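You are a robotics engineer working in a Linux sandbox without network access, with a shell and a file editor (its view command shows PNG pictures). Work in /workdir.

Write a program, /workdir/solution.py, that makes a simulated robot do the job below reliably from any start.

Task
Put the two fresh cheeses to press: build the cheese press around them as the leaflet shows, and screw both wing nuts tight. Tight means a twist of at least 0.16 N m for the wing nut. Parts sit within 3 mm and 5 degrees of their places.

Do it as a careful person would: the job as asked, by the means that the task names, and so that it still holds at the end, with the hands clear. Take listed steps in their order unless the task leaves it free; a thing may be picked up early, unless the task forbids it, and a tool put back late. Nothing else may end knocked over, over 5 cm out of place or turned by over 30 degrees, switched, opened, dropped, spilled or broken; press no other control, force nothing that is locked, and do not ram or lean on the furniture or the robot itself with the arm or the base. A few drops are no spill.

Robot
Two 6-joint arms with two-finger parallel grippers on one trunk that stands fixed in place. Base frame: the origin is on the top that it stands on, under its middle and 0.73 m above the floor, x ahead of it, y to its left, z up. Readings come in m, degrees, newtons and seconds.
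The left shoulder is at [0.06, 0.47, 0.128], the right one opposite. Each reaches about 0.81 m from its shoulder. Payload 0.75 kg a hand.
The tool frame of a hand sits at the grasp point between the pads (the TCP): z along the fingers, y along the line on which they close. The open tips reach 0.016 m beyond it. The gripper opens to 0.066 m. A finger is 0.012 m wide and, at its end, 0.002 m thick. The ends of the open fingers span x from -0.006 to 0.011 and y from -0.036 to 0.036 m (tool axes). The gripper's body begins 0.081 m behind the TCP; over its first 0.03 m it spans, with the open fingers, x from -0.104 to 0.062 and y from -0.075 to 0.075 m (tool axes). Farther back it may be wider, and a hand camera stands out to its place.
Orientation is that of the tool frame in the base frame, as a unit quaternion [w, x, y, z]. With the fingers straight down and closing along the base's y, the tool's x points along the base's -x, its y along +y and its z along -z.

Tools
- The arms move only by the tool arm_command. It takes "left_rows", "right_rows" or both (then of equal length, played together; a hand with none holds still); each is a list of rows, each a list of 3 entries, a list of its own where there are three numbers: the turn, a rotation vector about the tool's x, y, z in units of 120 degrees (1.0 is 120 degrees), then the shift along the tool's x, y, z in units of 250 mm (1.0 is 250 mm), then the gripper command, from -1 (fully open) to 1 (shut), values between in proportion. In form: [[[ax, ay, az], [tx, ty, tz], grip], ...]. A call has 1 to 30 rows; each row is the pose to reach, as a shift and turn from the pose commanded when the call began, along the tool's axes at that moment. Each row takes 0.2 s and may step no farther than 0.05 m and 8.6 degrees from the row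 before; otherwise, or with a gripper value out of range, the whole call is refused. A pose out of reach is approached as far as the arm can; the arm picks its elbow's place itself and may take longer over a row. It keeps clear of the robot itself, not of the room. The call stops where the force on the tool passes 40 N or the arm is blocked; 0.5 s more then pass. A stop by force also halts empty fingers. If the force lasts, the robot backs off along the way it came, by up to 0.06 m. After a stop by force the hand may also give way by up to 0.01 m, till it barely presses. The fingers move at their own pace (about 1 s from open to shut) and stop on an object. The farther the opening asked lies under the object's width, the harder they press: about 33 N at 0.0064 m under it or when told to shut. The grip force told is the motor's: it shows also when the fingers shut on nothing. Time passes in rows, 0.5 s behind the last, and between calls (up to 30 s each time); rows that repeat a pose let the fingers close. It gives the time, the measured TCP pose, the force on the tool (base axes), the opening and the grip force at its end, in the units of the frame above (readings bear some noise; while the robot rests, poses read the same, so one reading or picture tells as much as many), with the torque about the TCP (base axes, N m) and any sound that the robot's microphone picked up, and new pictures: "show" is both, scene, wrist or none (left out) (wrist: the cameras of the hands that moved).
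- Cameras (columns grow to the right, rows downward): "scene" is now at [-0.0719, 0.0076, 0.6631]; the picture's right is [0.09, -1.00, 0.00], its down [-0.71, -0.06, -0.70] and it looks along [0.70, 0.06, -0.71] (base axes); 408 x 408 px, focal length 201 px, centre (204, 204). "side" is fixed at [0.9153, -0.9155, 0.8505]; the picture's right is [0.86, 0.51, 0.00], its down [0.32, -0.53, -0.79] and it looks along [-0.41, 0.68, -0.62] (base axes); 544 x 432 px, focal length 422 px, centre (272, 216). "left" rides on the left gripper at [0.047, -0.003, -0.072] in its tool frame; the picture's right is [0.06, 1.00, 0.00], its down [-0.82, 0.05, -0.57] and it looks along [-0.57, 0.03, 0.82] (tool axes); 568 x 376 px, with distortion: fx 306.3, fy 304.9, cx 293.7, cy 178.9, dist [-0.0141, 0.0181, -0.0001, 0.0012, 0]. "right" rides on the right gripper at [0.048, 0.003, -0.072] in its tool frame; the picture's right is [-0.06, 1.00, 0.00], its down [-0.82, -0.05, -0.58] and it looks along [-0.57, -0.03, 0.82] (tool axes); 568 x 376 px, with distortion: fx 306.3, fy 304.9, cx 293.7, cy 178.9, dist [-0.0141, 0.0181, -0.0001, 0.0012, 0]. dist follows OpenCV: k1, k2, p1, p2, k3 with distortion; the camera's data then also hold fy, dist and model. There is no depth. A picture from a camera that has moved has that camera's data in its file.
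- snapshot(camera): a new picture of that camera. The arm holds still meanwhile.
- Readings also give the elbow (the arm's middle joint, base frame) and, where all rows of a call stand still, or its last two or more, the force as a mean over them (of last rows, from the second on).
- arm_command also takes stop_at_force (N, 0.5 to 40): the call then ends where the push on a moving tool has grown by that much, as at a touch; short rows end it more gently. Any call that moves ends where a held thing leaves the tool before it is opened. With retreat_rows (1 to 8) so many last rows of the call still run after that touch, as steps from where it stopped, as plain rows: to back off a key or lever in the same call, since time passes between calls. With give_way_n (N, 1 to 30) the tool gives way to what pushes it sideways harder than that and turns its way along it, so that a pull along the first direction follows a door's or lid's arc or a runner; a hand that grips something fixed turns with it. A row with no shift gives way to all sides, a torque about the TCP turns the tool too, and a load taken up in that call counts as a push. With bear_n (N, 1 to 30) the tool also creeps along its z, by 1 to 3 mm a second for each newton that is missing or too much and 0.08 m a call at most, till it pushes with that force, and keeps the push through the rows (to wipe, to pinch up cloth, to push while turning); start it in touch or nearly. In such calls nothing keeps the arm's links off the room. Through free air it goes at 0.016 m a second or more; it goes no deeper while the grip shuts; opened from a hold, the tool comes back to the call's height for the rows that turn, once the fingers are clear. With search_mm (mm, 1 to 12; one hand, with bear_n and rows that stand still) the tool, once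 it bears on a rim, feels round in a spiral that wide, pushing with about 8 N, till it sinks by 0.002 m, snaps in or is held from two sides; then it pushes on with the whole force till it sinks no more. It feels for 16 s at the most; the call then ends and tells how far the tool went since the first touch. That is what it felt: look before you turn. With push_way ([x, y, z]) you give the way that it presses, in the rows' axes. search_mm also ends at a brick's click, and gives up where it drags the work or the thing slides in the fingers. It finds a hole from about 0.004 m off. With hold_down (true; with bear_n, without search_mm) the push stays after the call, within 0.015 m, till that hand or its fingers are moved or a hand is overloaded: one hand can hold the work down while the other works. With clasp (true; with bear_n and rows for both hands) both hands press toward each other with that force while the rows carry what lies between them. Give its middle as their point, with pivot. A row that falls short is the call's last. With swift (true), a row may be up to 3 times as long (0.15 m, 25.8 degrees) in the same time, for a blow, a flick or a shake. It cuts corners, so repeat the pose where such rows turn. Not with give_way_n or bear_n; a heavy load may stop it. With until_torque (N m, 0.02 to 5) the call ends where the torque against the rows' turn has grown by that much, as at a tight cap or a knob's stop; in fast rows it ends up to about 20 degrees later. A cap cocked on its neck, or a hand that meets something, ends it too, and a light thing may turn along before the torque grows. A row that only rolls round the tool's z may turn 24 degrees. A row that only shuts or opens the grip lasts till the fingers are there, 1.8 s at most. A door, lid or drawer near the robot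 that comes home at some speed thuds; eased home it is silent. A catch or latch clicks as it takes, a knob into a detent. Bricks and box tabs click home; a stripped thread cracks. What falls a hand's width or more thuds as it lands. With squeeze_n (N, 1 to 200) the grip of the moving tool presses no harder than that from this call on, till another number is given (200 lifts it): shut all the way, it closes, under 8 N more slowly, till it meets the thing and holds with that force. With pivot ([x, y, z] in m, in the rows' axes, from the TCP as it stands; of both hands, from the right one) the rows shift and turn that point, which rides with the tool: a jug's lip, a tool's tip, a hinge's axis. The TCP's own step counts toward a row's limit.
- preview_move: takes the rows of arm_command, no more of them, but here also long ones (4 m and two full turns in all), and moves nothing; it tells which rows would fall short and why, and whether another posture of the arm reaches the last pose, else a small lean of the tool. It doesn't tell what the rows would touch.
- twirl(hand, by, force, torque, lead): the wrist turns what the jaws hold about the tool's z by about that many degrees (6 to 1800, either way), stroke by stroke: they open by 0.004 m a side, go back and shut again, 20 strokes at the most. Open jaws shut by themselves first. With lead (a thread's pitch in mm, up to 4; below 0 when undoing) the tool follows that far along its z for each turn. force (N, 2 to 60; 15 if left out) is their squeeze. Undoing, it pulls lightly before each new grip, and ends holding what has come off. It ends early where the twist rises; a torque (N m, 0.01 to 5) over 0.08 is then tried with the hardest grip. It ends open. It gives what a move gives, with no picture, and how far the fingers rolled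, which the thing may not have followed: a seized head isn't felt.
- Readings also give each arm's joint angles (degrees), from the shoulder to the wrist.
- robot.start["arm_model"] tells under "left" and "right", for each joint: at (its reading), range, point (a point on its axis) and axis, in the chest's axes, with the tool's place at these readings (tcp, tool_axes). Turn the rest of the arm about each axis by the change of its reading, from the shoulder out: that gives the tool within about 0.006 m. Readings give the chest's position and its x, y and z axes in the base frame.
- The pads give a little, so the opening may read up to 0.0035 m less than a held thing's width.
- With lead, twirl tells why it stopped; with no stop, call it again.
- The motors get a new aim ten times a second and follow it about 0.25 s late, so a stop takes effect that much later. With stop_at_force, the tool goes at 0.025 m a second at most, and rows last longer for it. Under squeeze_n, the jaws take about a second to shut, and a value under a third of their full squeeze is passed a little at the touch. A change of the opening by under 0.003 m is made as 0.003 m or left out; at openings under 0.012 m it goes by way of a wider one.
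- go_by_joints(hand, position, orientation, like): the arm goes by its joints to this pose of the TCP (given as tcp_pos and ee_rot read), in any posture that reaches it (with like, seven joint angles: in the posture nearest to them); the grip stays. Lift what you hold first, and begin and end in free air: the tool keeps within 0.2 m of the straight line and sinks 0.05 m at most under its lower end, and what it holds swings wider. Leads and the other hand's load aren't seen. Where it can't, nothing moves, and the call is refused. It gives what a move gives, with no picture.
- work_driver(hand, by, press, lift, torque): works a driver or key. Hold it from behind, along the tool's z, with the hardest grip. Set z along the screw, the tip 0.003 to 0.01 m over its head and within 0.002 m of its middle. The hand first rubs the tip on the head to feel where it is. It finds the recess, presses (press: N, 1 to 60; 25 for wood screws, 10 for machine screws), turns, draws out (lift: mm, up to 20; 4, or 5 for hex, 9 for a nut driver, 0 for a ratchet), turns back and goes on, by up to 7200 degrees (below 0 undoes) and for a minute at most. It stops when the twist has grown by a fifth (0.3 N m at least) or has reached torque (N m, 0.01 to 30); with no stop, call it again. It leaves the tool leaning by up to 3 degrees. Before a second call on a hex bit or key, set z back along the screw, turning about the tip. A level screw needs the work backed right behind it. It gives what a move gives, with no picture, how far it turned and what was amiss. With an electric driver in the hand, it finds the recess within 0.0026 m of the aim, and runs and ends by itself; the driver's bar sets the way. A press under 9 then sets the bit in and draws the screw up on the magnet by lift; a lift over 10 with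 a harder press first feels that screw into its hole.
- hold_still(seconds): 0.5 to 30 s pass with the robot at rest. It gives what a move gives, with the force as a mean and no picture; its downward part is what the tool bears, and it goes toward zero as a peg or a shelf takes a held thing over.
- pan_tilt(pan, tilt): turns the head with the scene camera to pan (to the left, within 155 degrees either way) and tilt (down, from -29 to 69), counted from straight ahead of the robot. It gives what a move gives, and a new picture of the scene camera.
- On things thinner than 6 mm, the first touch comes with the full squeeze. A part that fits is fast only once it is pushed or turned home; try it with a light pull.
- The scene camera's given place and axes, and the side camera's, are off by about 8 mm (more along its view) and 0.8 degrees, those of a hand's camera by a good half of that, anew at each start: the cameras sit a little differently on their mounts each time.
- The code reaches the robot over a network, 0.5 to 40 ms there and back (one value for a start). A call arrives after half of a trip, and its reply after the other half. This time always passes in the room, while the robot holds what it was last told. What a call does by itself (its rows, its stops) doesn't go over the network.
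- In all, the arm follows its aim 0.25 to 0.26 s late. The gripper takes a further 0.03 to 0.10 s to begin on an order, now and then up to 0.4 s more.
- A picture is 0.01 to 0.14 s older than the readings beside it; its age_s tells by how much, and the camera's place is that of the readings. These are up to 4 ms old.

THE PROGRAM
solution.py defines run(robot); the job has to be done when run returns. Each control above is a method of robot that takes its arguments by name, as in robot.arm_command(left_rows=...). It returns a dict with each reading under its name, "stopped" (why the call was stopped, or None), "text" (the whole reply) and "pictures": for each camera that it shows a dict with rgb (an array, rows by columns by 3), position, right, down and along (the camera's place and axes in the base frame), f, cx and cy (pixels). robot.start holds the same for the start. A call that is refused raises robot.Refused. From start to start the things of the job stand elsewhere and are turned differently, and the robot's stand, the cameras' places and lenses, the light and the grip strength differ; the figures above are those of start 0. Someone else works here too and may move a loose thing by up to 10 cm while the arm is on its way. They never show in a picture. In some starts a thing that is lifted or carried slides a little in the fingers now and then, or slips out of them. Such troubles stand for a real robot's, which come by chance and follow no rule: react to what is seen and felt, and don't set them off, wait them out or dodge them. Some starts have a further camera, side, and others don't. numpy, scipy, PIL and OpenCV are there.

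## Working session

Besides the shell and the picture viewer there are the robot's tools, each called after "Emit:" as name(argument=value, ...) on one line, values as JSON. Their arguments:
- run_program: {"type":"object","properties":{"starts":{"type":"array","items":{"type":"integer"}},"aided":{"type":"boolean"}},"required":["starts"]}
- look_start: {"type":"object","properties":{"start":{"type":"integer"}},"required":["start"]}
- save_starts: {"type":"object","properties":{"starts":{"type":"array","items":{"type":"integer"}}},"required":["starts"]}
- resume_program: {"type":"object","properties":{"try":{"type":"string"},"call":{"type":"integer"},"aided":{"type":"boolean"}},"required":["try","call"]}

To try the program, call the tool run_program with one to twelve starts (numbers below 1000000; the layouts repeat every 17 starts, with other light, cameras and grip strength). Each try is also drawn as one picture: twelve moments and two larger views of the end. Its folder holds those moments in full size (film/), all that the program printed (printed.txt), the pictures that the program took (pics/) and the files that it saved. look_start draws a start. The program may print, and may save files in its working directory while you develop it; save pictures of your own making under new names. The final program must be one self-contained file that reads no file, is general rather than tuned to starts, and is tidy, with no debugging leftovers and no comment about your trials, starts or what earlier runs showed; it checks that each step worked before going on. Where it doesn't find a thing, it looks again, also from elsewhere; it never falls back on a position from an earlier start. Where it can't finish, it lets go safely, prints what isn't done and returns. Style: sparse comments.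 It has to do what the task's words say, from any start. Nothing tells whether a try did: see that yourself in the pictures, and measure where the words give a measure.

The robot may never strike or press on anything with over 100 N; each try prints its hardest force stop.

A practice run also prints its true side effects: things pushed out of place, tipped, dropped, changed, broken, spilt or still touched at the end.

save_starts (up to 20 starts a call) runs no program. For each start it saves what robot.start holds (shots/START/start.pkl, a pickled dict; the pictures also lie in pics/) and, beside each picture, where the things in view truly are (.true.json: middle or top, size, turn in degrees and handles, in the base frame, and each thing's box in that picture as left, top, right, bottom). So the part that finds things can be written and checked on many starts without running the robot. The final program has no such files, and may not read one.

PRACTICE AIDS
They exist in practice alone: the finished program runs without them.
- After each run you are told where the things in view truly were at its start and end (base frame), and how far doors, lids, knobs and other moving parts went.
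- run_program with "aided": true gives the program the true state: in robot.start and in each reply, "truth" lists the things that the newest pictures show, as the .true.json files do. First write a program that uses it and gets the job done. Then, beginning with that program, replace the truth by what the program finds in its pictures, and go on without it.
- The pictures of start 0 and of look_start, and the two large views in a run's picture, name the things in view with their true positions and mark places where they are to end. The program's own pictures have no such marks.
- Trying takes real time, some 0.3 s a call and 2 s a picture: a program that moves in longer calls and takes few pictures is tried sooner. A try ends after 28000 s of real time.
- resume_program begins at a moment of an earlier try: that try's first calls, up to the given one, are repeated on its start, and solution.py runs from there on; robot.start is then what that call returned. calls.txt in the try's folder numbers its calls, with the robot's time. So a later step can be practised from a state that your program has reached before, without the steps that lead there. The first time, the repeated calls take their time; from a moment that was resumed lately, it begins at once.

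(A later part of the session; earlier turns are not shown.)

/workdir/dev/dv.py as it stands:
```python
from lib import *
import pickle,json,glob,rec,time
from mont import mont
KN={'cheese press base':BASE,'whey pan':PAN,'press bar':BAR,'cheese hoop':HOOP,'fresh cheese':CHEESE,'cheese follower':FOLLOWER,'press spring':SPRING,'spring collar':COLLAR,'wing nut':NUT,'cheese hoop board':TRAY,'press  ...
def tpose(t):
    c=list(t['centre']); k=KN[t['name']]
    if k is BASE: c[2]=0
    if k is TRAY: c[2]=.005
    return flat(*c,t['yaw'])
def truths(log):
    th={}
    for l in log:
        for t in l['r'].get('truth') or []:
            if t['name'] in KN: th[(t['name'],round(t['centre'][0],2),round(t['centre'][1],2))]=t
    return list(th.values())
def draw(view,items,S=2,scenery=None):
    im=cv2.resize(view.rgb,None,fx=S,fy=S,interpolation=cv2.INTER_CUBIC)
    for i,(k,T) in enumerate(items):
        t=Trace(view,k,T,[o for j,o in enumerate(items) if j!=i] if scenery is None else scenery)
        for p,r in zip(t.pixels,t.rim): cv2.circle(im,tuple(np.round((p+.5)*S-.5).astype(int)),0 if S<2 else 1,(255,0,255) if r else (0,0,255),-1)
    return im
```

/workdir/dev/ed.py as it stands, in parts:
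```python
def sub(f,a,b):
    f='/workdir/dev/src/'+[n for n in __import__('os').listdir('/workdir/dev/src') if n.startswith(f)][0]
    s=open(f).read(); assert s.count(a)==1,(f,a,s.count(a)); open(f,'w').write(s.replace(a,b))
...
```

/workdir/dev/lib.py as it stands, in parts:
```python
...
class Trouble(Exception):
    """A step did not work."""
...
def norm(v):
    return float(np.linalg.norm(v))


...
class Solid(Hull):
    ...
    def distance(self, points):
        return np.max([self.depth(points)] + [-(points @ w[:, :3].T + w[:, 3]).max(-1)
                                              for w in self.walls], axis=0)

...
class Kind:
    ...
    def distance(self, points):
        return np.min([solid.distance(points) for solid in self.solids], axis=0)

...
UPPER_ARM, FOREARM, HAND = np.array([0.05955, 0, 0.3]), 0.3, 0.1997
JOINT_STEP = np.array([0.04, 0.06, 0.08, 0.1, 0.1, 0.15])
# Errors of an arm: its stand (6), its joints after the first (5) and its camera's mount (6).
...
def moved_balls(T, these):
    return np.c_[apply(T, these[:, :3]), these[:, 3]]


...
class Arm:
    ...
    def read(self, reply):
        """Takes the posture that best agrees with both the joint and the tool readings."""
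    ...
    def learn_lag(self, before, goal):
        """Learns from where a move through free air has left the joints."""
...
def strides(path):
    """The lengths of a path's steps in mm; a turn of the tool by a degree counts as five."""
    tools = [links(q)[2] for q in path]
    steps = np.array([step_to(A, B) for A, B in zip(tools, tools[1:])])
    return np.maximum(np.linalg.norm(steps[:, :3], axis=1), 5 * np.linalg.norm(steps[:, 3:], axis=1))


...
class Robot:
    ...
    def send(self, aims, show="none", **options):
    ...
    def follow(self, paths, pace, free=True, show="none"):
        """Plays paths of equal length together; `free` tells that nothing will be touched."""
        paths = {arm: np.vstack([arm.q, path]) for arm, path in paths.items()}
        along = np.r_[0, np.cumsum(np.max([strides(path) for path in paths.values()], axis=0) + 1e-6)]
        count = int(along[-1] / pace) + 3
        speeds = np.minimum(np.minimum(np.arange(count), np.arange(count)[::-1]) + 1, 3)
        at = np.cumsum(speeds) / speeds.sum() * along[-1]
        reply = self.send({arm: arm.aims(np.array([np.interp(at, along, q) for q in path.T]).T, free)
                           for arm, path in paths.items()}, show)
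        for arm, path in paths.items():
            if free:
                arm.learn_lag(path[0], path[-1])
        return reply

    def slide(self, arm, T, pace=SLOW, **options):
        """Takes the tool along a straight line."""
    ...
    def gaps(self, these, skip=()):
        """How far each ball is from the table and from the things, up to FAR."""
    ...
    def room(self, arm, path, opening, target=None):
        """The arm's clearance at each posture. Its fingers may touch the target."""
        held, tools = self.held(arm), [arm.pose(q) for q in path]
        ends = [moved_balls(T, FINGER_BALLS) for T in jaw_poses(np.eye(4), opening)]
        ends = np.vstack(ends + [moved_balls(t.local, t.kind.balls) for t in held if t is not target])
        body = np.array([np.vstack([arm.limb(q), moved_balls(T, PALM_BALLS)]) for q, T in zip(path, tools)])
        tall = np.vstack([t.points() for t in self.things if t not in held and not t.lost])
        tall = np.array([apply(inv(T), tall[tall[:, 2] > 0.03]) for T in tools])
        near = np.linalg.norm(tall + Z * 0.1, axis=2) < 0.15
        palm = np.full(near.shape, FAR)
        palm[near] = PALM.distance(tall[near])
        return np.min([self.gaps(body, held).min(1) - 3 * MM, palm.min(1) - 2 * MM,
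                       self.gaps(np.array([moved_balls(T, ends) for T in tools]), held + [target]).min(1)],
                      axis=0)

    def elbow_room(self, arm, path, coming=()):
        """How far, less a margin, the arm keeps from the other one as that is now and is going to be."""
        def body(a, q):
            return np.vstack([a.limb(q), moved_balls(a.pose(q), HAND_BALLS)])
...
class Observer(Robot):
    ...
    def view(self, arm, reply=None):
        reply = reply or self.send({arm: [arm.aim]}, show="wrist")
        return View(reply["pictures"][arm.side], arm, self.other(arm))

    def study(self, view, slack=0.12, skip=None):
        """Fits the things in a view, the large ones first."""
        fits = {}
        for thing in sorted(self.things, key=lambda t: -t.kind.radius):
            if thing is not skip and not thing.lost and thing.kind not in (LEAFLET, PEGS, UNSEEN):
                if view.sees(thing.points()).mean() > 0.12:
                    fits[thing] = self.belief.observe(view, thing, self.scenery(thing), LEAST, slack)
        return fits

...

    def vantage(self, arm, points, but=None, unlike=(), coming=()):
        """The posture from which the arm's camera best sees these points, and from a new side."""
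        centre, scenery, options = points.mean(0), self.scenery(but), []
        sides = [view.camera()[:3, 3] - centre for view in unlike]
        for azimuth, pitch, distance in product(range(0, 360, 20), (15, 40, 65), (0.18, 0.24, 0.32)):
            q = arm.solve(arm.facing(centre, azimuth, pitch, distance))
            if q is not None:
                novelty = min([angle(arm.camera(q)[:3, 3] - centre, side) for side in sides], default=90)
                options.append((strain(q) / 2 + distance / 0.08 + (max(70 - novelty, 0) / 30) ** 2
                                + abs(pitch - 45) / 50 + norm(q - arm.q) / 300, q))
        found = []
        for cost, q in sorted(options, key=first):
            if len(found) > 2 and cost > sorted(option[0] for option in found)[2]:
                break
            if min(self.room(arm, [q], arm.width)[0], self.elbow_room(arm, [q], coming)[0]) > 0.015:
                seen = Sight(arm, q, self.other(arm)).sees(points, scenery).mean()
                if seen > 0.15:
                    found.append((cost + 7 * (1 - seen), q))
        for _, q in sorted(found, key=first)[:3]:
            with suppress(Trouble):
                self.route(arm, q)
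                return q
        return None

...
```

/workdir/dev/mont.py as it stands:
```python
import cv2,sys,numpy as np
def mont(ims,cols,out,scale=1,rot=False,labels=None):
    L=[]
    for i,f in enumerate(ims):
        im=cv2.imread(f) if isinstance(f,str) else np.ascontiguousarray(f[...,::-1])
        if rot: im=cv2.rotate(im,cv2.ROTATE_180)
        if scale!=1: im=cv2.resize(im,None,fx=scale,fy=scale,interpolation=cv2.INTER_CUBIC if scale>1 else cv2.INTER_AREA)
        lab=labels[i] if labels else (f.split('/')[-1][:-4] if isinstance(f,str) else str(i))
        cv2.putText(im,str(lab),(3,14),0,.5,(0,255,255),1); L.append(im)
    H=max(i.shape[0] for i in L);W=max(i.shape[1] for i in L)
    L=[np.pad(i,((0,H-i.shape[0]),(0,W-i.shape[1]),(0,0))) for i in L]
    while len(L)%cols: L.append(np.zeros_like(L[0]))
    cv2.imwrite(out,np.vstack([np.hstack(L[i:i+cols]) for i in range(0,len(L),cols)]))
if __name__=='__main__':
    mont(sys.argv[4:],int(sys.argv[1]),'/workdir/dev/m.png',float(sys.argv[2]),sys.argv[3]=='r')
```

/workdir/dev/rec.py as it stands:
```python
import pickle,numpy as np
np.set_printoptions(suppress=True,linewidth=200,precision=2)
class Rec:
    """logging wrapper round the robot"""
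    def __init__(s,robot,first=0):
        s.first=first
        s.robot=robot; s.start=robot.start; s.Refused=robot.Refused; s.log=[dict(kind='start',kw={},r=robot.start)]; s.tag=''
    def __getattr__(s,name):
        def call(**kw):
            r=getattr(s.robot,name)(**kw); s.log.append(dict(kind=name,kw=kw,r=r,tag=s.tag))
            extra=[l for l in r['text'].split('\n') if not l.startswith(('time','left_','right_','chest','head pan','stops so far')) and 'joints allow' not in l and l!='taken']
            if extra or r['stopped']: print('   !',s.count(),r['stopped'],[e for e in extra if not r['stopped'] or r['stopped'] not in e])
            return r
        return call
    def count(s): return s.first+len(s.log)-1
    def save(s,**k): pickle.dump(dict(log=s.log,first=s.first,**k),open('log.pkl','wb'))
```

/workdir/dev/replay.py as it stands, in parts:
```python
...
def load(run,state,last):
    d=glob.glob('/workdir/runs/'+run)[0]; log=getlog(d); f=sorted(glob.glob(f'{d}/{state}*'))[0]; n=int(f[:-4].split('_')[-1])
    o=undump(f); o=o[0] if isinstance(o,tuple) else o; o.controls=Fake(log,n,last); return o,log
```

```bash
cd /workdir/dev; cat src/k_* src/l_*; cat build.sh; cat aid.py; cat lg.py
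```

```text
# ---------------------------------------------------------------- the wing nuts

PITCH = 1.25 * MM
NEAR_COLLAR = 0.1633  # the height of a nut that may seat within the next half turn
TWIST, FIRM, RISE = 0.25, 0.18, 0.0105  # N m: aimed at, surely tight, and gained per degree once seated
STROKE_END = 90
WRENCH = Grip((0, 0, 4), 40, 8, 14, 200, Z * 90)
# The wrist rolls about the tool's z, so that is set near the nut's axis instead of the pads' middle.
WRENCH_TOOL = WRENCH.tool(0, 0) @ pose(X * 2 * MM)


class Screwer(Builder):
    """Turns the nuts by their wing tips, half a turn at a time."""

    def roll(self, arm, by, show="none"):
        count = int(abs(by) / 23) + 1
        shares = np.minimum(np.arange(1, count + 3) / count, 1)
        return self.send({arm: [arm.aim + np.eye(6)[5] * by * share for share in shares]}, show)

    def twist(self, arm, by):
        """Rolls the wrist on; gives the torque that it then bears."""
        return self.roll(arm, by)[arm.side + "_moment"][2]

    def square_up(self, arm, nut):
        """Takes the nut's half turn that leaves the wrist room for a stroke; gives the tool's pose."""
        level = flat(*nut.pose()[:3, 3], heading(nut.pose()[:3, 0]))
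        rolls = [(arm.postures(T @ WRENCH_TOOL)[5], T) for T in spun(level, 180)]
        T = min(rolls, key=lambda r: abs(np.nan_to_num(r[0], nan=999) + 60))[1]
        nut.local = inv(nut.parent.pose()) @ T
        if arm.solve(T @ WRENCH_TOOL) is None:
            raise Trouble("a wing nut is out of reach")
        return T @ WRENCH_TOOL

    def stroke(self, arm, seat, friction):
        """Turns a nut on, fast while it runs free and else in measured steps; gives its twist."""
        nut = seat.thing
        self.set_jaws([arm], 0)
        if abs(arm.width - WRENCH.width) > 2.5 * MM:
            raise Lost(nut)
        start, twists, step = arm.q[5], [0], 180 if nut.pose()[2, 3] > NEAR_COLLAR else 3
        while twists[-1] < TWIST and sum(t > FIRM for t in twists) < 4:
            left = STROKE_END + 30 * (twists[-1] > 0.08) - arm.aim[5]
            if left < 1:
                break
            twist = self.twist(arm, min(step, left)) - friction
            if twist > 0.13:
                twist = np.mean([twist] + [self.twist(arm, 0.2) - friction for _ in range(3)])
            twists.append(twist)
            step = np.clip(0.6 * (TWIST - twist) / RISE, 3, 13)
        by = arm.q[5] - start
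        note("   stroke %.0f" % by, (np.array(twists[1:]) * 100).round()[-7:])
        nut.local = shifted(nut.local @ flat(0, 0, yaw=-by), -Z * PITCH * by / 360)
        seat.local[2, 3] = nut.local[2, 3]
        self.belief.loosen(nut, doubt(0.3, 0.4, 0.3, 3))
        self.belief.loosen(self.base, BUMPED)
        self.set_jaws([arm], WRENCH.opening)
        return twists[-1]

    def tighten(self, seat):
        nut = seat.thing
        arm = self.nearest_arm(nut.pose()[:3, 3])
        self.park(self.other(arm))
        self.square_up(arm, nut)
        self.approach(arm, nut, WRENCH, WRENCH_TOOL)
        self.roll(arm, -9)
        friction = np.mean([self.twist(arm, 1.5) for _ in range(6)])
        for _ in range(18):
            twist = self.stroke(arm, seat, friction)
            back = 0 if twist > FIRM else arm.solve(self.square_up(arm, nut))[5] - arm.aim[5]
            view = self.view(arm, self.roll(arm, back, "wrist"))
            merit = self.track([view], nut, doubt(0.5, 1, 0.5, 8))
            note("   z %.1f merit %.2f" % (nut.pose()[2, 3] / MM, merit), friction, step_to(arm.pose(), nut.pose() @ WRENCH_TOOL))
            if merit < LEAST:
                raise Lost(nut)
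            if twist > FIRM:
                break
            self.settle(arm, self.square_up(arm, nut), 1.4, 2)
        self.slide(arm, backed(arm.pose(), 0.07))
        if twist <= FIRM or nut.pose()[2, 3] > NEAR_COLLAR:
            raise Trouble("a wing nut does not run down its rod")
        seat.loose = False


# ---------------------------------------------------------------- the job

class Job(Screwer):
    """Works through the leaflet, and clears up after each step that fails."""

    def pending(self):
        return [seat for seat in self.seats if seat.thing is None or seat.loose]

    def advance(self, seat):
        free = [thing for thing in self.all_of(seat.kind) if thing.parent is None]
        if not self.all_of(PEGS):
            self.explore()
        elif seat.thing:
            self.tighten(seat)
        elif not free:
            self.search(seat.kind, np.array([0.5, 0, 0]))
        elif seat.kind is BASE:
            self.carry(self.base)
            seat.thing = self.base
        else:
            self.install(min(free, key=lambda t: norm((t.pose() - seat.pose())[:3, 3])), seat)

    def free_hands(self):
        for arm in self.arms:
            for thing in self.held(arm):
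                if arm.width < min(arm.grip.width / 2, 5 * MM):
                    self.put(thing, None, thing.pose(), doubt(9, 9, 9, 9))
                    thing.lost = True
            self.withdraw(arm)
        for arm in self.arms:
            for thing in self.held(arm):
                self.park(self.other(arm))
                thing.lost = False
                self.set_down(arm, thing, self.pending()[0])

    def in_seat(self, thing, seat):
        """Looks whether a part that was lost sight of sits in its seat after all."""
        if thing.kind is not seat.kind or thing is self.base or norm((thing.pose() - seat.pose())[:2, 3]) > 0.03:
            return False
        points, views = apply(seat.pose(), thing.kind.balls[:, :3]), []
        for arm in self.arms:
            views += self.behold(arm, points, but=thing, unlike=views)
        self.check_base(views)
        fit = max([Fit(views, thing.kind, T, doubt(1.5, 1.5, 1, 8 if seat.loose else 1), self.scenery(thing))
                   for T in spun(seat.pose(), 15)[:12 if seat.loose else 1]], key=lambda fit: fit.merit)
        note("   in seat?", fit.merit, fit.contrast)
        seat.thing = None
        if fit.merit < 0.5 or fit.contrast < 0.2:
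            return False
        thing.lost = False
        self.confirm(thing, seat, flat(0, 0, yaw=heading((inv(seat.pose()) @ fit.pose)[:3, 0]) * seat.loose), views)
        return True

    def recover(self, trouble):
        """Frees both hands, and finds again what was lost."""
        note("   RECOVER", trouble)
        if isinstance(trouble, Lost):
            trouble.thing.lost = True
        self.free_hands()
        for thing in self.things:
            if thing.lost and not self.in_seat(thing, self.pending()[0]):
                before = thing.pose()[:3, 3]
                self.search(thing.kind, before, thing)
                thing.lost, thing.faint = False, norm(thing.pose()[:3, 3] - before) < 4 * MM
                if thing is self.base and not any(seat.thing for seat in self.seats if seat.kind is BAR):
                    self.seats[0].thing = None

    def build(self):
        trouble, tries = None, dict.fromkeys(self.seats, 0)
        while self.pending():
            tries[self.pending()[0]] += 1
            if max(tries.values()) > 12:
                raise Stuck(trouble)
            try:
                if trouble:
                    self.recover(trouble)
                self.advance(self.pending()[0])
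                trouble = None
            except Trouble as mishap:
                trouble = mishap

    def clear_away(self):
        with suppress(Trouble, Stuck):
            self.free_hands()
        for arm in self.arms:
            with suppress(Trouble):
                self.park(arm)

    def work(self):
        for arm in self.arms:
            self.jump(arm, arm.q - [0, 8, 0, 0, 0, 0])
        try:
            self.build()
        except Stuck as reason:
            print(f"Stopped: {reason}. Not done:", ", ".join(
                f"{'tighten' if seat.thing else 'place'} a {seat.kind.name}" for seat in self.pending()))
        self.clear_away()
        if not self.pending():
            print("The press is built and both wing nuts are tight.")


def run(robot):
    Job(robot).work()
cd /workdir/dev; cat src/*.py > lib.py; cat >> lib.py <<'F'


def note(*a):
    print(*[round(float(x), 2) if isinstance(x, float) else x.round(1) if isinstance(x, np.ndarray) else x for x in a], flush=True)
F
from dv import *
from rec import Rec
import os,lib,io,traceback
KK={k.name:k for k in KN.values()}
SHARED={'K'+k.name:k for k in vars(lib).values() if isinstance(k,Kind)}
LIMIT=[3]
class Pk(pickle.Pickler):
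    def persistent_id(s,x):
        if isinstance(x,Kind): return 'K'+x.name
        if isinstance(x,Rec): return 'rec'
def dump(o,name):
    with open(name,'wb') as f: Pk(f).dump(o)
def undump(name,R=None):
    class U(pickle.Unpickler):
        def find_class(s,m,n): return Trouble if n=='Lost' else super().find_class(m,n)
        def persistent_load(s,k): return R if k=='rec' else SHARED[k]
    return U(open(name,'rb')).load()
class Dev(Job):
    troubles=0
    def recover(s,t):
        s.troubles+=1
        if s.troubles>LIMIT[0]: raise Stuck(f'dev limit: {t}')
        print(traceback.format_exception(t)[-2].strip().split('\n')[0][-30:],'call',s.controls.count())
        dump((s,t),f'trouble_{s.controls.count()}.pkl')
        super().recover(t)
    def advance(s,seat):
        n=s.controls.count(); i=s.seats.index(seat); dump(s,f'state_{i}_{n}.pkl'); t=time.time(); c=time.process_time()
        print(f'== {i} {seat.kind.name} call {n}',flush=True)
        if i>=UNTIL[0]: raise Stuck('dev stop')
        super().advance(seat)
        print(f'   took {time.time()-t:.0f}s cpu {time.process_time()-c:.0f}s')
UNTIL=[99]
def full(robot):
    R=Rec(robot); o=Dev(R); guarded(R,o,o.work)
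def begin(robot,cls=Dev):
    """start from the cached calibration of this start (102..118)"""
    n=int(os.getcwd().split('start')[-1]); R=Rec(robot); o=cls(R)
    D=pickle.load(open(f'/workdir/dev/cal/{n}.pkl','rb'))
    for a,e in zip(o.arms,D['errors']): a.errors=e; o.belief.reset(a,np.diag((ARM_DOUBT/8)**2))
    for k,T in D['things']:
        t=o.add(KK[k],T,doubt(.7,.3,.1,.3))
        if KK[k] not in (TRAY,BASE): o.lay(t,T)
    tr=min(of(o,TRAY),key=lambda t:t.pose()[1,3]); o.add(PEGS,tr.pose(),doubt(1,.1,.1,.5))
    o.add(LEAFLET,pose(*D['leaflet']),doubt(2,.1,.1,1))
    for a in o.arms: o.jump(a,a.q-[0,8,0,0,0,0])
    for a in o.arms: o.park(a)
    return R,o
def resume(robot,pattern):
    f=sorted(glob.glob('/workdir/runs/'+pattern))[0]; R=Rec(robot,int(f[:-4].split('_')[-1])); o=undump(f,R)
    for a,b in zip(o.seats,leaflet()): a.__dict__.update({k:v for k,v in b.__dict__.items() if k not in('parent','thing') and not (k in('loose','local') and hasattr(a,'loose'))})
    return R,o
def of(o,k): return [t for t in o.things if t.kind is k]
def guarded(R,o,job):
    try: job()
    except Exception as t: print('TROUBLE',t); print(traceback.format_exc()[-700:])
    finally: dump(o,f'state_end_{R.count()}.pkl'); R.save()
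import sys,re,glob
def brief(f):
    out=[];cur=''
    for l in open(f):
        l=l.strip(); w=l.split()
        if not w or 'stops so far' in l and 'None' in l: continue
        if w[0]=='==': out.append(cur); cur=f'{w[1]}{w[-3][:4]}@{w[-1]}'
        elif w[0]=='direct': cur+=f' d{w[1]}{w[2][0]}'
        elif w[0]=='staged': cur+=f' S{w[1]}{w[2][0]}'
        elif w[0]=='inspect': cur+=f' i{w[1][2:]}' if float(w[1])<.58 else ''
        elif w[0]=='rejected': cur+=f' rej{w[1][:4]}'
        elif w[0]=='approach': cur+=f' a{w[1][2:]}' if float(w[1])<.58 else ''
        elif w[0]=='hold': cur+=f' h{w[1][2:]}' if float(w[1])<.5 else ''
        elif w[0]=='look': cur+=f' l{w[1][2:]}/{w[2]}' if float(w[1])<.5 or w[2]=='1' else ''
        elif w[0]=='aside': cur+=' .' if float(w[3])<0 else f' miss{w[1]}/{w[3]}'
        elif w[0]=='confirm': cur+=f' c{w[1][2:]}/{w[2][2:]},{w[4]},{w[6]}'
        elif w[0]=='shifted': cur+=f' ~{w[1][:4]}'
        elif w[0]=='set': cur+=f' sd{w[2][2:]}'
        elif w[0]=='stroke': last=w[-1]; cur+='|'
        elif w[0]=='z': z=w[1]
        elif w[0]=='took': cur+=(f' z{z} t{last}' if '|' in cur else '')+' '+w[1]
        elif w[0]=='candidate': cur+=f' ?{w[1][:4]}{w[-1]}' if 'RECOVER' in cur or not cur.startswith('0') else ''
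        elif w[0] in('RECOVER','!','Stopped:','TROUBLE','The','in'): cur+=' ['+l[:90]+']'
        elif w[0]=='base' and len(w)>4 and cur.startswith('0') and '[' in l and l.count('.')==6: cur+=' '+l
    return '; '.join(out[1:]+[cur])
for r in sys.argv[1:]:
    for f in sorted(glob.glob(f'/workdir/runs/{r}*/printed.txt')): print(f.split('/')[-2],brief(f),'\n')
```

```bash
cd /workdir/dev; cat rec.py; cat ed.py; cat replay.py; cat dv.py | head -60; ls /workdir/runs/040_start133 | head -30
```

```text
import pickle,numpy as np
np.set_printoptions(suppress=True,linewidth=200,precision=2)
class Rec:
    """logging wrapper round the robot"""
    def __init__(s,robot,first=0):
        s.first=first
        s.robot=robot; s.start=robot.start; s.Refused=robot.Refused; s.log=[dict(kind='start',kw={},r=robot.start)]; s.tag=''
    def __getattr__(s,name):
        def call(**kw):
            r=getattr(s.robot,name)(**kw); s.log.append(dict(kind=name,kw=kw,r=r,tag=s.tag))
            extra=[l for l in r['text'].split('\n') if not l.startswith(('time','left_','right_','chest','head pan','stops so far')) and 'joints allow' not in l and l!='taken']
            if extra or r['stopped']: print('   !',s.count(),r['stopped'],[e for e in extra if not r['stopped'] or r['stopped'] not in e])
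            return r
        return call
    def count(s): return s.first+len(s.log)-1
    def save(s,**k): pickle.dump(dict(log=s.log,first=s.first,**k),open('log.pkl','wb'))
def sub(f,a,b):
    f='/workdir/dev/src/'+[n for n in __import__('os').listdir('/workdir/dev/src') if n.startswith(f)][0]
    s=open(f).read(); assert s.count(a)==1,(f,a,s.count(a)); open(f,'w').write(s.replace(a,b))
def cut(f,a,b,new):
    """replace from a up to (not including) b"""
    f='/workdir/dev/src/'+[n for n in __import__('os').listdir('/workdir/dev/src') if n.startswith(f)][0]
    s=open(f).read(); assert s.count(a)==1,(f,a,s.count(a)); i=s.index(a); j=s.index(b,i+len(a)) if b else len(s); open(f,'w').write(s[:i]+new+s[j:])
"""replays logged replies under the present code; hook(o,call) may look at things"""
from show import *
class Done(BaseException): pass
class Fake:
    class Refused(Exception): pass
    def __init__(s,log,first,last): s.log,s.n,s.last=log,first,last
    def count(s): return s.n
    def __getattr__(s,name):
        if name.startswith('__'): raise AttributeError
        def call(**kw):
            s.n+=1
            if s.n>s.last: raise Done
            return dict(s.log[s.n]['r'])
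        return call
def load(run,state,last):
    d=glob.glob('/workdir/runs/'+run)[0]; log=getlog(d); f=sorted(glob.glob(f'{d}/{state}*'))[0]; n=int(f[:-4].split('_')[-1])
    o=undump(f); o=o[0] if isinstance(o,tuple) else o; o.controls=Fake(log,n,last); return o,log
from lib import *
import pickle,json,glob,rec,time
from mont import mont
KN={'cheese press base':BASE,'whey pan':PAN,'press bar':BAR,'cheese hoop':HOOP,'fresh cheese':CHEESE,'cheese follower':FOLLOWER,'press spring':SPRING,'spring collar':COLLAR,'wing nut':NUT,'cheese hoop board':TRAY,'press bar board':TRAY}
def tpose(t):
    c=list(t['centre']); k=KN[t['name']]
    if k is BASE: c[2]=0
    if k is TRAY: c[2]=.005
    return flat(*c,t['yaw'])
def truths(log):
    th={}
    for l in log:
        for t in l['r'].get('truth') or []:
            if t['name'] in KN: th[(t['name'],round(t['centre'][0],2),round(t['centre'][1],2))]=t
    return list(th.values())
def draw(view,items,S=2,scenery=None):
    im=cv2.resize(view.rgb,None,fx=S,fy=S,interpolation=cv2.INTER_CUBIC)
    for i,(k,T) in enumerate(items):
        t=Trace(view,k,T,[o for j,o in enumerate(items) if j!=i] if scenery is None else scenery)
        for p,r in zip(t.pixels,t.rim): cv2.circle(im,tuple(np.round((p+.5)*S-.5).astype(int)),0 if S<2 else 1,(255,0,255) if r else (0,0,255),-1)
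    return im
calls.txt
film
film.png
log.pkl
pics
printed.txt
solution.py
state_0_2.pkl
state_0_20.pkl
state_10_374.pkl
state_11_400.pkl
state_12_425.pkl
state_13_450.pkl
state_13_469.pkl
state_13_491.pkl
state_14_607.pkl
state_14_622.pkl
state_14_635.pkl
state_14_657.pkl
state_1_35.pkl
state_2_125.pkl
state_2_134.pkl
state_2_147.pkl
state_2_71.pkl
state_3_175.pkl
state_4_201.pkl
state_5_228.pkl
state_6_256.pkl
state_7_281.pkl
state_8_305.pkl
```

```bash
cd /workdir/dev; grep -h '  !' /workdir/runs/040*/printed.txt /workdir/runs/03[5-9]*/printed.txt | sed 's/[0-9.]\+/N/g' | sort | uniq -c | sort -rn | cut -c1-330 | head -20; python - <<'E'
import pickle
L=pickle.load(open('/workdir/runs/040_start133/log.pkl','rb'))['log']
for i,l in enumerate(L):
    if 'out of reach' in l['r']['text']: print(i,l['r']['text'][:600]); break
import collections,re
c=collections.Counter(re.sub(r'[0-9.]+','N',x) for l in L[1:] for x in l['r']['text'].split('\n') if 'joints allow' in x)
print(c)
E
```

```text
    668    ! N None ['stops so far: N, the hardest at N N']
      6    ! N None ['left hand out of reach, approached as far as the arm can: row N (row N: the arm is stretched; short by N m and N degrees)']
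      4    ! N None ["left hand out of reach, approached as far as the arm can: row N (row N: the arm would meet the robot's body; short by N m and N degrees)"]
      3    ! N stopped in row N (right hand): the held thing left the tool; the commanded pose is now the measured one []
      3    ! N stopped in row N (left hand): the held thing left the tool; the commanded pose is now the measured one []
      3    ! N None ["right hand out of reach, approached as far as the arm can: row N (row N: the arm would meet the robot's body; short by N m and N degrees)"]
      1    ! N stopped in row N (right hand): the held thing left the tool; the commanded pose is now the measured one ['stops so far: N, the hardest at N N']
      1    ! N stopped in row N (left hand): the force on the tool passed its limit at N N (the readings are from after the stop); the commanded pose is now the measured one ['stops so far: N, the hardest at N N']
      1    ! N None ["right hand out of reach, approached as far as the arm can: row N (row N: the arm can't take that pose from this posture; short by N m and N degrees)"]
      1    ! N None ["left hand out of reach, approached as far as the arm can: row N (row N: the arm would meet the robot's body; short by N m and N degrees)", 'stops so far: N, the hardest at N N']
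94 time: 279.3
left_tcp_pos: [0.2004, 0.5424, 0.0826]
left_ee_rot: [0.105, 0.664, 0.733, -0.105]
left_force: [1.3, -0.1, -0.2]
left_moment: [0.06, 0.0, 0.01]
left_grip_width: 0.0656
left_finger_force: 0.1
left_joint angles: [-43.5, -24.2, 0.0, 144.7, 13.5, 71.2, -133.6]
left_elbow: [0.0099, 0.4231, 0.4261]
left hand out of reach, approached as far as the arm can: row 7 (row 7: the arm would meet the robot's body; short by 0.012 m and 7.0 degrees)
right_tcp_pos: [0.3575, -0.4701, 0.2593]
right_ee_rot: [0.042, 0.0, 0.999, 0.0]
right_force: [1.0, 0.1, 0.6]
right_moment: [-0.02, -0.03, 0.01]
right_gr
Counter({"right joints allow a turn about the tool's z of: [N, -N]": 391, "left joints allow a turn about the tool's z of: [N, -N]": 362, "right joints allow a turn about the tool's z of: [N, N]": 5, "left joints allow a turn about the tool's z of: [N, N]": 4})
```

```bash
cd /workdir/dev; grep  'out of reach' /workdir/runs/040*/printed.txt /workdir/runs/03[0-9]*/printed.txt | sed 's/.*runs.//; s/printed.txt: *//; s/hand out of reach, approached as far as the arm can//' | cut -c1-200
```

```text
040_start128/! 54 None ["right : row 4 (row 4: the arm would meet the robot's body; short by 0.009 m and 1.0 degrees)"]
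040_start128/! 60 None ["right : row 6 (row 6: the arm would meet the robot's body; short by 0.011 m and 2.0 degrees)"]
040_start128/! 151 None ["right : row 5 (row 5: the arm would meet the robot's body; short by 0.008 m and 1.0 degrees)"]
040_start130/! 113 None ["left : row 10 (row 10: the arm would meet the robot's body; short by 0.021 m and 6.0 degrees)"]
040_start130/! 120 None ['left : row 1 (row 1: the arm is stretched; short by 0.011 m and 1.0 degrees)']
040_start130/! 121 None ['left : row 13 (row 13: the arm is stretched; short by 0.008 m and 2.0 degrees)']
040_start130/! 122 None ['left : row 1 (row 1: the arm is stretched; short by 0.026 m and 7.0 degrees)']
040_start130/! 143 None ["left : row 10 (row 10: the arm would meet the robot's body; short by 0.025 m and 7.0 degrees)"]
040_start130/! 150 None ['left : row 1 (row 1: the arm is stretched; short by 0.016 m and 2.0 degrees)']
040_start130/! 151 None ['left : row 13 (row 13: the arm is stretched; short by 0.008 m and 2.0 degrees)']
040_start130/! 152 None ['left : row 1 (row 1: the arm is stretched; short by 0.026 m and 7.0 degrees)']
040_start130/! 173 None ["left : row 10 (row 10: the arm would meet the robot's body; short by 0.024 m and 7.0 degrees)"]
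040_start133/! 94 None ["left : row 7 (row 7: the arm would meet the robot's body; short by 0.012 m and 7.0 degrees)"]
040_start133/! 116 None ["left : row 8 (row 8: the arm would meet the robot's body; short by 0.013 m and 8.0 degrees)", 'stops so far: 1, the hardest at 48 N']
040_start135/! 344 None ["right : row 1 (row 1: the arm can't take that pose from this posture; short by 0.0 m and 3.0 degrees)"]
```

```bash
cd /workdir/dev; rm -rf src_old4; cp -r src src_old4; cat plan.sh; cat t65.py; cat t76.py; cat moved.py; cat show.py
```

```text
(python t47.py 102 103 104 105 106 107 108 109 110 > a.txt &  python t47.py 111 112 113 114 115 116 117 118 > b.txt; wait); cat a.txt b.txt
from t47 import *
def rolled(T,way):
    """the lying nut after rolling onto a wing"""
    axis=unit(T[:3,2]*[1,1,0]); side=np.cross(Z,axis); R=np.c_[side,np.cross(axis,side),axis]
    now=np.degrees(np.arcsin(np.sign(T[:3,0]@side)*T[2,0]))
    S=pose(T[:3,3],turn(axis*way*17.5)@R); return shifted(S,-side*8*MM*np.radians(way*17.5-now)*-1*-1)
def chain(o,t,s):
    txt=''
    for k in range(4):
        log=[]; lib.note=lambda *a:log.append(a)
        try:
            arm,grip,G,straight=o.plan(t,s); gi=GRIPS[t.kind].index(grip)
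            txt+=f' {log[-1][1]:.1f}{arm.side[0]}{gi}'
            T0=t.pose()
            if straight: break
            t.parent=arm; t.local=inv(G); arm.grip=grip; q=arm.q; arm.q=arm.solve(T0@G); T1=o.staging(t,s); arm.q=q; t.parent=None; t.local=T1; txt+='u' if T1[2,2]>.9 else ''
        except Trouble as e: txt+=f' FAIL {e}'; t.parent=None; break
    return txt
if __name__=='__main__':
  for n in map(int,sys.argv[1:]):
    lib.note=lambda *a:None
    o=setup(n); b=of(o,BASE)[0]; P=o.base_places(b); b.local=P[0]; o.seats[0].thing=b; out=[str(n)]; t0=time.time()
    for s in o.seats[1:]:
        t=min([t for t in of(o,s.kind) if t.parent is None],key=lambda t:norm(t.pose()[:3,3]-s.pose()[:3,3]))
        if s.kind is NUT:
            T=t.pose(); out.append(f'{(T[:2,3]/MM).round()} t{angle(T[:3,2],Z):.0f}')
            for way in ((-1,1) if abs(T[2,2])<.5 else (0,)):
                t.local=rolled(T,way) if way else T; out.append(chain(o,t,s))
        o.put(t,s.parent.thing,s.pose(),doubt(1,1,1,1)); s.thing=t
    print('|'.join(out),'%.0fs'%(time.time()-t0),flush=True)
from replay import *
o=undump(glob.glob('/workdir/runs/040*128/state_0_2[0-9]*')[0]); b=o.base
print([(t.kind.name,(t.pose()[:3,3]/MM).round().tolist(),round(heading(t.pose()[:3,0]))) for t in o.things if t.kind in(TRAY,BASE,LEAFLET,PAN,BAR)])
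for T in o.base_places(b): print((T[:2,3]/MM).round(),round(heading(T[:3,0])),round(o.hindrance(b,T),1),round(stretch(T),3))
o=undump(sorted(glob.glob('/workdir/runs/040*128/state_1_3*'))[0]); th=of(o,PAN)[0]; seat=o.pending()[0]; print(o.base.pose()[:3,3],heading(o.base.pose()[:3,0]))
c=o.choices(th,[seat.goals()],seat.rise,True); n=0
for k in np.argsort(c.least[0]):
    arm,grip,G=c.keys[k]
    if arm is not o.right or not np.isfinite(c.least[0,k]): continue
    T=c.pose(0,k); tool=T@G; lies=th.local; th.local=T
    way=[arm.reach(S) for S in (tool, shifted(tool, Z * c.rise), backed(tool, 0.02),backed(tool, 0.045), backed(tool, 0.07))]
    r=o.room(arm,way,grip.opening,th)/MM; al=o.things; o.things=[t for t in al if t.kind is not LEAFLET]; r2=o.room(arm,way,grip.opening,th)/MM; o.things=al; th.local=lies
    print(round(float(c.least[0,k]),1),(tool[:3,3]/MM).round(),way[0].round(),r.round(),r2.round()); n+=1
    if n>11: break
"""moved.py run: things (not in the hand) whose true place changed between calls"""
from show import *
for d in sorted(glob.glob('/workdir/runs/'+sys.argv[1])):
    if not os.path.exists(d+'/log.pkl'): continue
    log=getlog(d); known={}; out=[]
    for i,l in log.items():
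        r=l['r']; tr=r.get('truth') or []
        held=[np.array(r[s+'_tcp_pos']) for s in('left','right') if r[s+'_finger_force']>2.5]
        for name in {t['name'] for t in tr}:
            ts=[t for t in tr if t['name']==name]; K=known.setdefault(name,[])
            for t in sorted(ts,key=lambda t:min([norm(np.array(t['centre'])-k[0]) for k in K],default=9)):
                c=np.array(t['centre']); free=[k for k in K if k[2]!=i]
                k=min(free,key=lambda k:norm(c-k[0]),default=None); two=name not in('cheese press base','whey pan','press bar','leaflet') and 'board' not in name
                if k is None or (two and len(K)<2 and norm(c-k[0])>.03): K.append([c,t['tilt'],i,False]); continue
                h=any(norm(c-p)<(.13 if 'base' in name else .075 if name in('whey pan','press bar') else .042) for p in held)
                dd=norm(c-k[0])/MM; dt=abs(t['tilt']-k[1])
                if (dd>float(sys.argv[2]) or dt>6) and not h and not k[3]: out.append(f"{i}:{name.split()[-1]} {(k[0]/MM).round().astype(int).tolist()}>{((c-k[0])/MM).round().astype(int).tolist()} t{k[1]}>{t['tilt']}")
                k[:]=[c,t['tilt'],i,h]
    print(d[-12:],'; '.join(out))
"""show.py run start trouble_call call,call.. : the views of some calls under the belief at a trouble"""
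from aid import *
import sys
def getlog(d):
    L=pickle.load(open(d+'/log.pkl','rb')); return {i+L.get('first',0):l for i,l in enumerate(L['log'])}
def at(d,name):
    x=undump(glob.glob(f'{d}/{name}')[0]); return x[0] if isinstance(x,tuple) else x
def views_of(o,log,calls):
    V=[]
    for i in calls:
        l=log[i]
        for a in o.arms: a.read(l['r'])
        for a in o.arms:
            if a.side in l['r']['pictures']: V.append(View(l['r']['pictures'][a.side],a,o.other(a))); V[-1].call=i; V[-1].truth=l['r'].get('truth'); V[-1].qs=[a.q for a in o.arms]
    return V
def pic(o,v,S=1):
    for a,q in zip(o.arms,v.qs): a.q=q
    it=[(t.kind,t.pose()) for t in o.things if t.kind not in (LEAFLET,UNSEEN)]
    im=draw(v,it,2); return cv2.resize(im,None,fx=S/2,fy=S/2,interpolation=cv2.INTER_AREA)
if __name__=='__main__':
    ims=[];lab=[]
    for spec in sys.argv[1:]:
        run,name,calls=spec.split(':'); d=glob.glob('/workdir/runs/'+run)[0]; o=at(d,name+'*'); log=getlog(d); a,b=map(int,calls.split('-'))
        for v in views_of(o,log,range(a,b+1)): ims.append(pic(o,v)); lab.append(f'{run[-3:]} {v.call} {v.arm.side[0]} {v.q.round().astype(int)}')
    mont(ims,3 if len(ims)>4 else 2,'m.png',labels=lab)
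```

```bash
cd /workdir/dev; cat > e41.py <<'E'
from ed import *
# ---- motion
sub('g_','''        for arm in self.arms:
            arm.read(reply)
''','''        if "out of reach" in reply["text"]:
            reply["stopped"] = reply["stopped"] or "an arm could not follow"
        for arm in self.arms:
            arm.read(reply)
''')
sub('g_','''            if free:
                arm.learn_lag(path[0], path[-1])
''','''            if free:
                if strides([arm.q, path[-1]])[0] > 25:
                    raise Trouble("an arm has not arrived")
                arm.learn_lag(path[0], path[-1])
''')
sub('g_','''        palm[near] = PALM.distance(tall[near])
        return np.min([self.gaps(body, held).min(1) - 3 * MM, palm.min(1) - 2 * MM,
                       self.gaps(np.array([moved_balls(T, ends) for T in tools]), held + [target]).min(1)],
                      axis=0)
''','''        palm[near] = PALM.distance(tall[near])
        ends = np.array([moved_balls(T, ends) for T in tools])
        hand = np.hstack([body[:, len(LIMB_RADII):], ends])
        post = np.linalg.norm(hand[..., :2] - arm.shoulder[:2], axis=2).min(1) - POST_RADIUS
        return np.min([self.gaps(body, held).min(1) - 3 * MM, palm.min(1) - 2 * MM, post,
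                       self.gaps(ends, held + [target]).min(1)], axis=0)
''')
sub('d_','''JOINT_STEP =''','''POST_RADIUS = 0.105  # the robot keeps a hand this far from its shoulder's axis
JOINT_STEP =''')
# ---- looking
sub('h_look','''    def study(self, view''','''    def views(self):
        reply = self.send({arm: [arm.aim] for arm in self.arms}, show="wrist")
        return [self.view(arm, reply) for arm in self.arms]

    def study(self, view''')
sub('h_look','''    def vantage(self, arm, points, but=None, unlike=(), coming=()):
        """The posture from which the arm's camera best sees these points, and from a new side."""
''','''    def vantage(self, arm, points, but=None, unlike=(), coming=()):
        """The posture from which the arm's camera best sees these points, and from a new side."""
''')
E
python e41.py; grep -n "def setup" -A22 t47.py
```

```text
4:def setup(n):
5-    o,views,TT=loadcal(n,Job); D=pickle.load(open(f'cal/{n}.pkl','rb'))
6-    for t in o.things:
7-        if t.kind not in (TRAY,BASE): o.lay(t,t.pose())
8-    tr=min(of(o,TRAY),key=lambda t:t.pose()[1,3]); o.add(PEGS,tr.pose(),doubt(1,.1,.1,.5)); o.add(LEAFLET,pose(*D['leaflet']),doubt(2,.1,.1,1))
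9-    for a in o.arms: a.q=PARKED.astype(float); a.width=.066
10-    return o
11-if __name__=='__main__':
12-  lib.note=lambda *a:None
13-  for n in map(int,sys.argv[1:]):
14-    o=setup(n); b=of(o,BASE)[0]; P=o.base_places(b); t0=time.time(); out=[f'{n} {(P[0][:2,3]*1000).round()} {heading(P[0][:3,0]):.0f}']
15-    try:
16-        way=[b.pose()]+o.carriage(b,P[0])+[P[0]]; out[0]+=' lift %.0f/%d'%(way[-2][2,3]/MM,len(way))
17-        for a in o.arms: o.rod_hold(a,b,way)
18-    except Trouble as t: out.append(str(t))
19-    b.local=P[0]; o.seats[0].thing=b
20-    for s in o.seats[1:]:
21-        t=min([t for t in of(o,s.kind) if t.parent is None],key=lambda t:norm(t.pose()[:3,3]-s.pose()[:3,3])); txt=s.kind.name[-3:]; T0=t.pose(); T00=T0
22-        for k in range(4):
23-            log=[]; lib.note=lambda *a:log.append(a)
24-            try:
25-                arm,grip,G,straight=o.plan(t,s); gi=GRIPS[t.kind].index(grip)
26-                txt+=f' {log[-1][1]:.1f}{arm.side[0]}{gi or ""}'
```

```bash
cd /workdir/dev; export OMP_NUM_THREADS=1 OPENBLAS_NUM_THREADS=1; ls /workdir/runs | tr '\n' ' ' | cut -c1-2500; echo; python moved.py "0[234]*" 15 2>&1 | grep ':' | cut -c1-420
```

```text
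002_start1 003_start7 004_start7 005_start7 006_start7 007_start11 007_start7 007_start8 008_start11 008_start7 009_start7 010_start7 011_start11 011_start7 012_start11 013_start11 014_start102 014_start103 015_start104 015_start105 015_start106 015_start107 015_start108 015_start109 015_start110 015_start111 016_start112 016_start113 016_start114 016_start115 016_start116 016_start117 016_start118 017_start104 017_start106 018_start104 018_start106 019_start106 020_start106 021_start106 022_start106 023_start106 024_start106 025_start106 026_start106 027_start106 028_start106 029_start106 030_start106 031_start106 032_start107 033_start107 034_start106 035_start106 036_start106 037_start106 038_start102 038_start111 039_start102 039_start111 040_start123 040_start124 040_start126 040_start128 040_start129 040_start130 040_start133 040_start135 

Traceback (most recent call last):
KeyError: 'left_finger_force'
```

```bash
cd /workdir/dev; export OMP_NUM_THREADS=1 OPENBLAS_NUM_THREADS=1; (python moved.py "03[1-9]*" 15;  python moved.py "040*" 15) 2>&1 | grep ':' | cut -c1-520
```

```text
040_start124 156:hoop [375, -70, 46]>[4, 3, 5] t0>9
040_start126 154:hoop [392, -11, 46]>[1, 3, 4] t0>8; 155:hoop [393, -8, 50]>[-2, -2, -4] t8>0
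040_start130 193:cheese [399, 350, 25]>[127, 90, 0] t0>0; 193:cheese [516, 207, 25]>[-131, 351, 0] t0>0; 193:hoop [626, 350, 34]>[-19, 251, 0] t0>0; 193:follower [355, 273, 24]>[-1, 8, -6] t17>0; 193:follower [440, 153, 28]>[21, 219, 0] t0>0; 225:board [523, 252, 5]>[2, 233, 0] t0>0
040_start133 99:leaflet [192, 106, 133]>[-6, -18, 0] t0>0; 100:leaflet [186, 88, 133]>[-2, -20, 0] t0>0; 106:leaflet [184, 68, 133]>[-12, -14, 0] t0>0; 107:leaflet [172, 54, 133]>[-32, -27, 0] t0>0; 108:leaflet [140, 27, 133]>[-46, -5, 23] t0>18; 110:leaflet [94, 22, 156]>[45, 8, -23] t18>0; 225:hoop [381, 18, 46]>[5, 1, 4] t0>9
040_start135 172:cheese [502, 444, 25]>[-13, -53, 0] t0>0
```

```bash
cd /workdir/dev; export OMP_NUM_THREADS=1 OPENBLAS_NUM_THREADS=1; python lg.py 040_start130 040_start135 | cut -c1-2200; tail -3 /workdir/runs/040_start130/calls.txt | cut -c1-300; ls /workdir/runs/040_start130/
```

```text
040_start130 0base@2 287s; 0base@20 ~pres base [-2.6  2.1  0.3 -0.1 -0.   0.4] 82s; 1pan@37 d0.79r miss1.8/0.7 miss0.7/1.7 miss0.8/0.9 . c67/67,1.4,-0.5 138s; 2hoop@78 d2.4l [! 93 stopped in row 6 (left hand): the held thing left the tool; the commanded pose is now] [RECOVER stopped in row 6 (left hand): the held thing left the tool; the commanded pose is ] [RECOVER a hoop is not where it should be] [! 113 None ["left hand out of reach, approached as far as the arm can: row 10 (row 10: the] ?hoop0.46 [! 120 None ['left hand out of reach, approached as far as the arm can: row 1 (row 1: the a] [! 121 None ['left hand out of reach, approached as far as the arm can: row 13 (row 13: the] [! 122 None ['left hand out of reach, approached as far as the arm can: row 1 (row 1: the a] [RECOVER a move was refused (row 1 steps farther than a row can; nothing moved)] [! 143 None ["left hand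 out of reach, approached as far as the arm can: row 10 (row 10: the] ?hoop0.5 [! 150 None ['left hand out of reach, approached as far as the arm can: row 1 (row 1: the a] [! 151 None ['left hand out of reach, approached as far as the arm can: row 13 (row 13: the] [! 152 None ['left hand out of reach, approached as far as the arm can: row 1 (row 1: the a] [RECOVER a move was refused (row 1 steps farther than a row can; nothing moved)] [! 173 None ["left hand out of reach, approached as far as the arm can: row 10 (row 10: the] ?hoop0.51; 2hoop@178 i00 [RECOVER a hoop is not where it should be] ?hoop1.06; 2hoop@187 d3.25l . c64/64,0.6,0.5 122s; 3hoop@223 i06 [RECOVER a hoop is not where it should be] ?hoop0.24 ?hoop0.56 ?hoop0.41; 3hoop@235 i04 [RECOVER a hoop is not where it should be] ?hoop0.22 ?hoop0.84; 3hoop@244 d1.66l . c67/67,0.2,0.1 98s; 4chee@271 i00 [RECOVER a cheese is not where it should be] ?chee0.41 ?chee0.23 ?chee0.86; 4chee@293 i04 [Stopped: dev limit: a cheese is not where it should be. Not done: place a cheese, place a ] 

040_start135 0base@2 322s; 0base@20 base [ 0.5  1.2  0.1 -0.  -0.1 -1.2] 79s; 1pan@36 d1.23r ~whey . c68/69,1.6,-0.4 94s; 2hoop@61 d0.74l . c62/62,0.6,0.4 87s; 3hoop@85 d1.08l [! 96 stopped in row 11 (left hand): the held thing left the tool; the commanded pose is no] [RECOVER stopped in row 11 (left hand): the held thing left the tool; the commanded pose is] [RECOVER a hoop is not where it should be] ?hoop0.67 ?hoop0.18 ?hoop0.36 ?hoop0.36 ?hoop0.27; 3hoop@115 ~hoop i51 d1.09l ~hoop [RECOVER the hoop has moved]; 3hoop@123 d1.1l . c65/65,0.4,0.3 80s; 4chee@144 d1.06l ~chee . c58/63,2.1,-0.2 101s; 5chee@170 i00 [RECOVER a cheese is not where it should be] ?chee0.95; 5chee@179 d0.69l rejchee . c56/60,1.8,0.2 85s; 6foll@202 i57 d0.82l ~foll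 . c52/56,1.1,0.1 94s; 7foll@225 d0.81l . c54/65,1.0,-3.5 96s; 8bar@252 d2.55r miss0.6/1.8 miss1.1/1.6 miss0.6/2.5 miss0.3/1.9 miss0.1/2.1 miss1.9/2.2 miss2.9/2.4 miss0.5/2.0 . [! 344 None ["right hand out of reach, approached as far as the arm can: row 1 (row 1: the ] c27/75,1.6,33.7 [RECOVER the bar is not in its seat]; 8bar@352 d2.02l miss0.7/2.4 . c30/76,0.8,32.6 [RECOVER the bar is not in its seat]; 8bar@392 d2.06l miss0.6/2.1 . c17/84,0.8,33.1 [RECOVER the bar is not in its seat]; 8bar@433 d2.07l miss2.2/2.9 . c28/76,0.7,33.0 [RECOVER the bar is not in its seat]; 8bar@469 d2.06l miss2.1/2.7 miss3.0/2.9 miss0.8/2.4 miss2.2/3.2 . c82/85,0.9,0.0 234s; 9spri@532 d4.38r . c60/73,2.4,-1.6 106s; 10spri@557 ~spri d2.8r . c61/75,1.5,-1.6 98s; 11coll@581 d10.93r S3.39r sd70 61s; 11coll@597 d1.08l . c76/79,0.4,-0.1 89s; 12coll@626 d1.27r . c75/76,0.3,0.1 110s; 13nut@650 i57 d8.64r a57 a54 ~wing [Stopped: dev limit: the wing nut cannot be put in as it is held. Not done: place a wing nu] sd55 

299 837.6 s go_by_joints
300 838.3 s go_by_joints
301 840.5 s arm_command
calls.txt
film
film.png
log.pkl
pics
printed.txt
solution.py
state_0_2.pkl
state_0_20.pkl
state_1_37.pkl
state_2_178.pkl
state_2_187.pkl
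state_2_78.pkl
state_3_223.pkl
state_3_235.pkl
state_3_244.pkl
state_4_271.pkl
state_4_293.pkl
state_end_301.pkl
trouble_123.pkl
trouble_153.pkl
trouble_180.pkl
trouble_225.pkl
trouble_236.pkl
trouble_273.pkl
trouble_93.pkl
trouble_97.pkl
```

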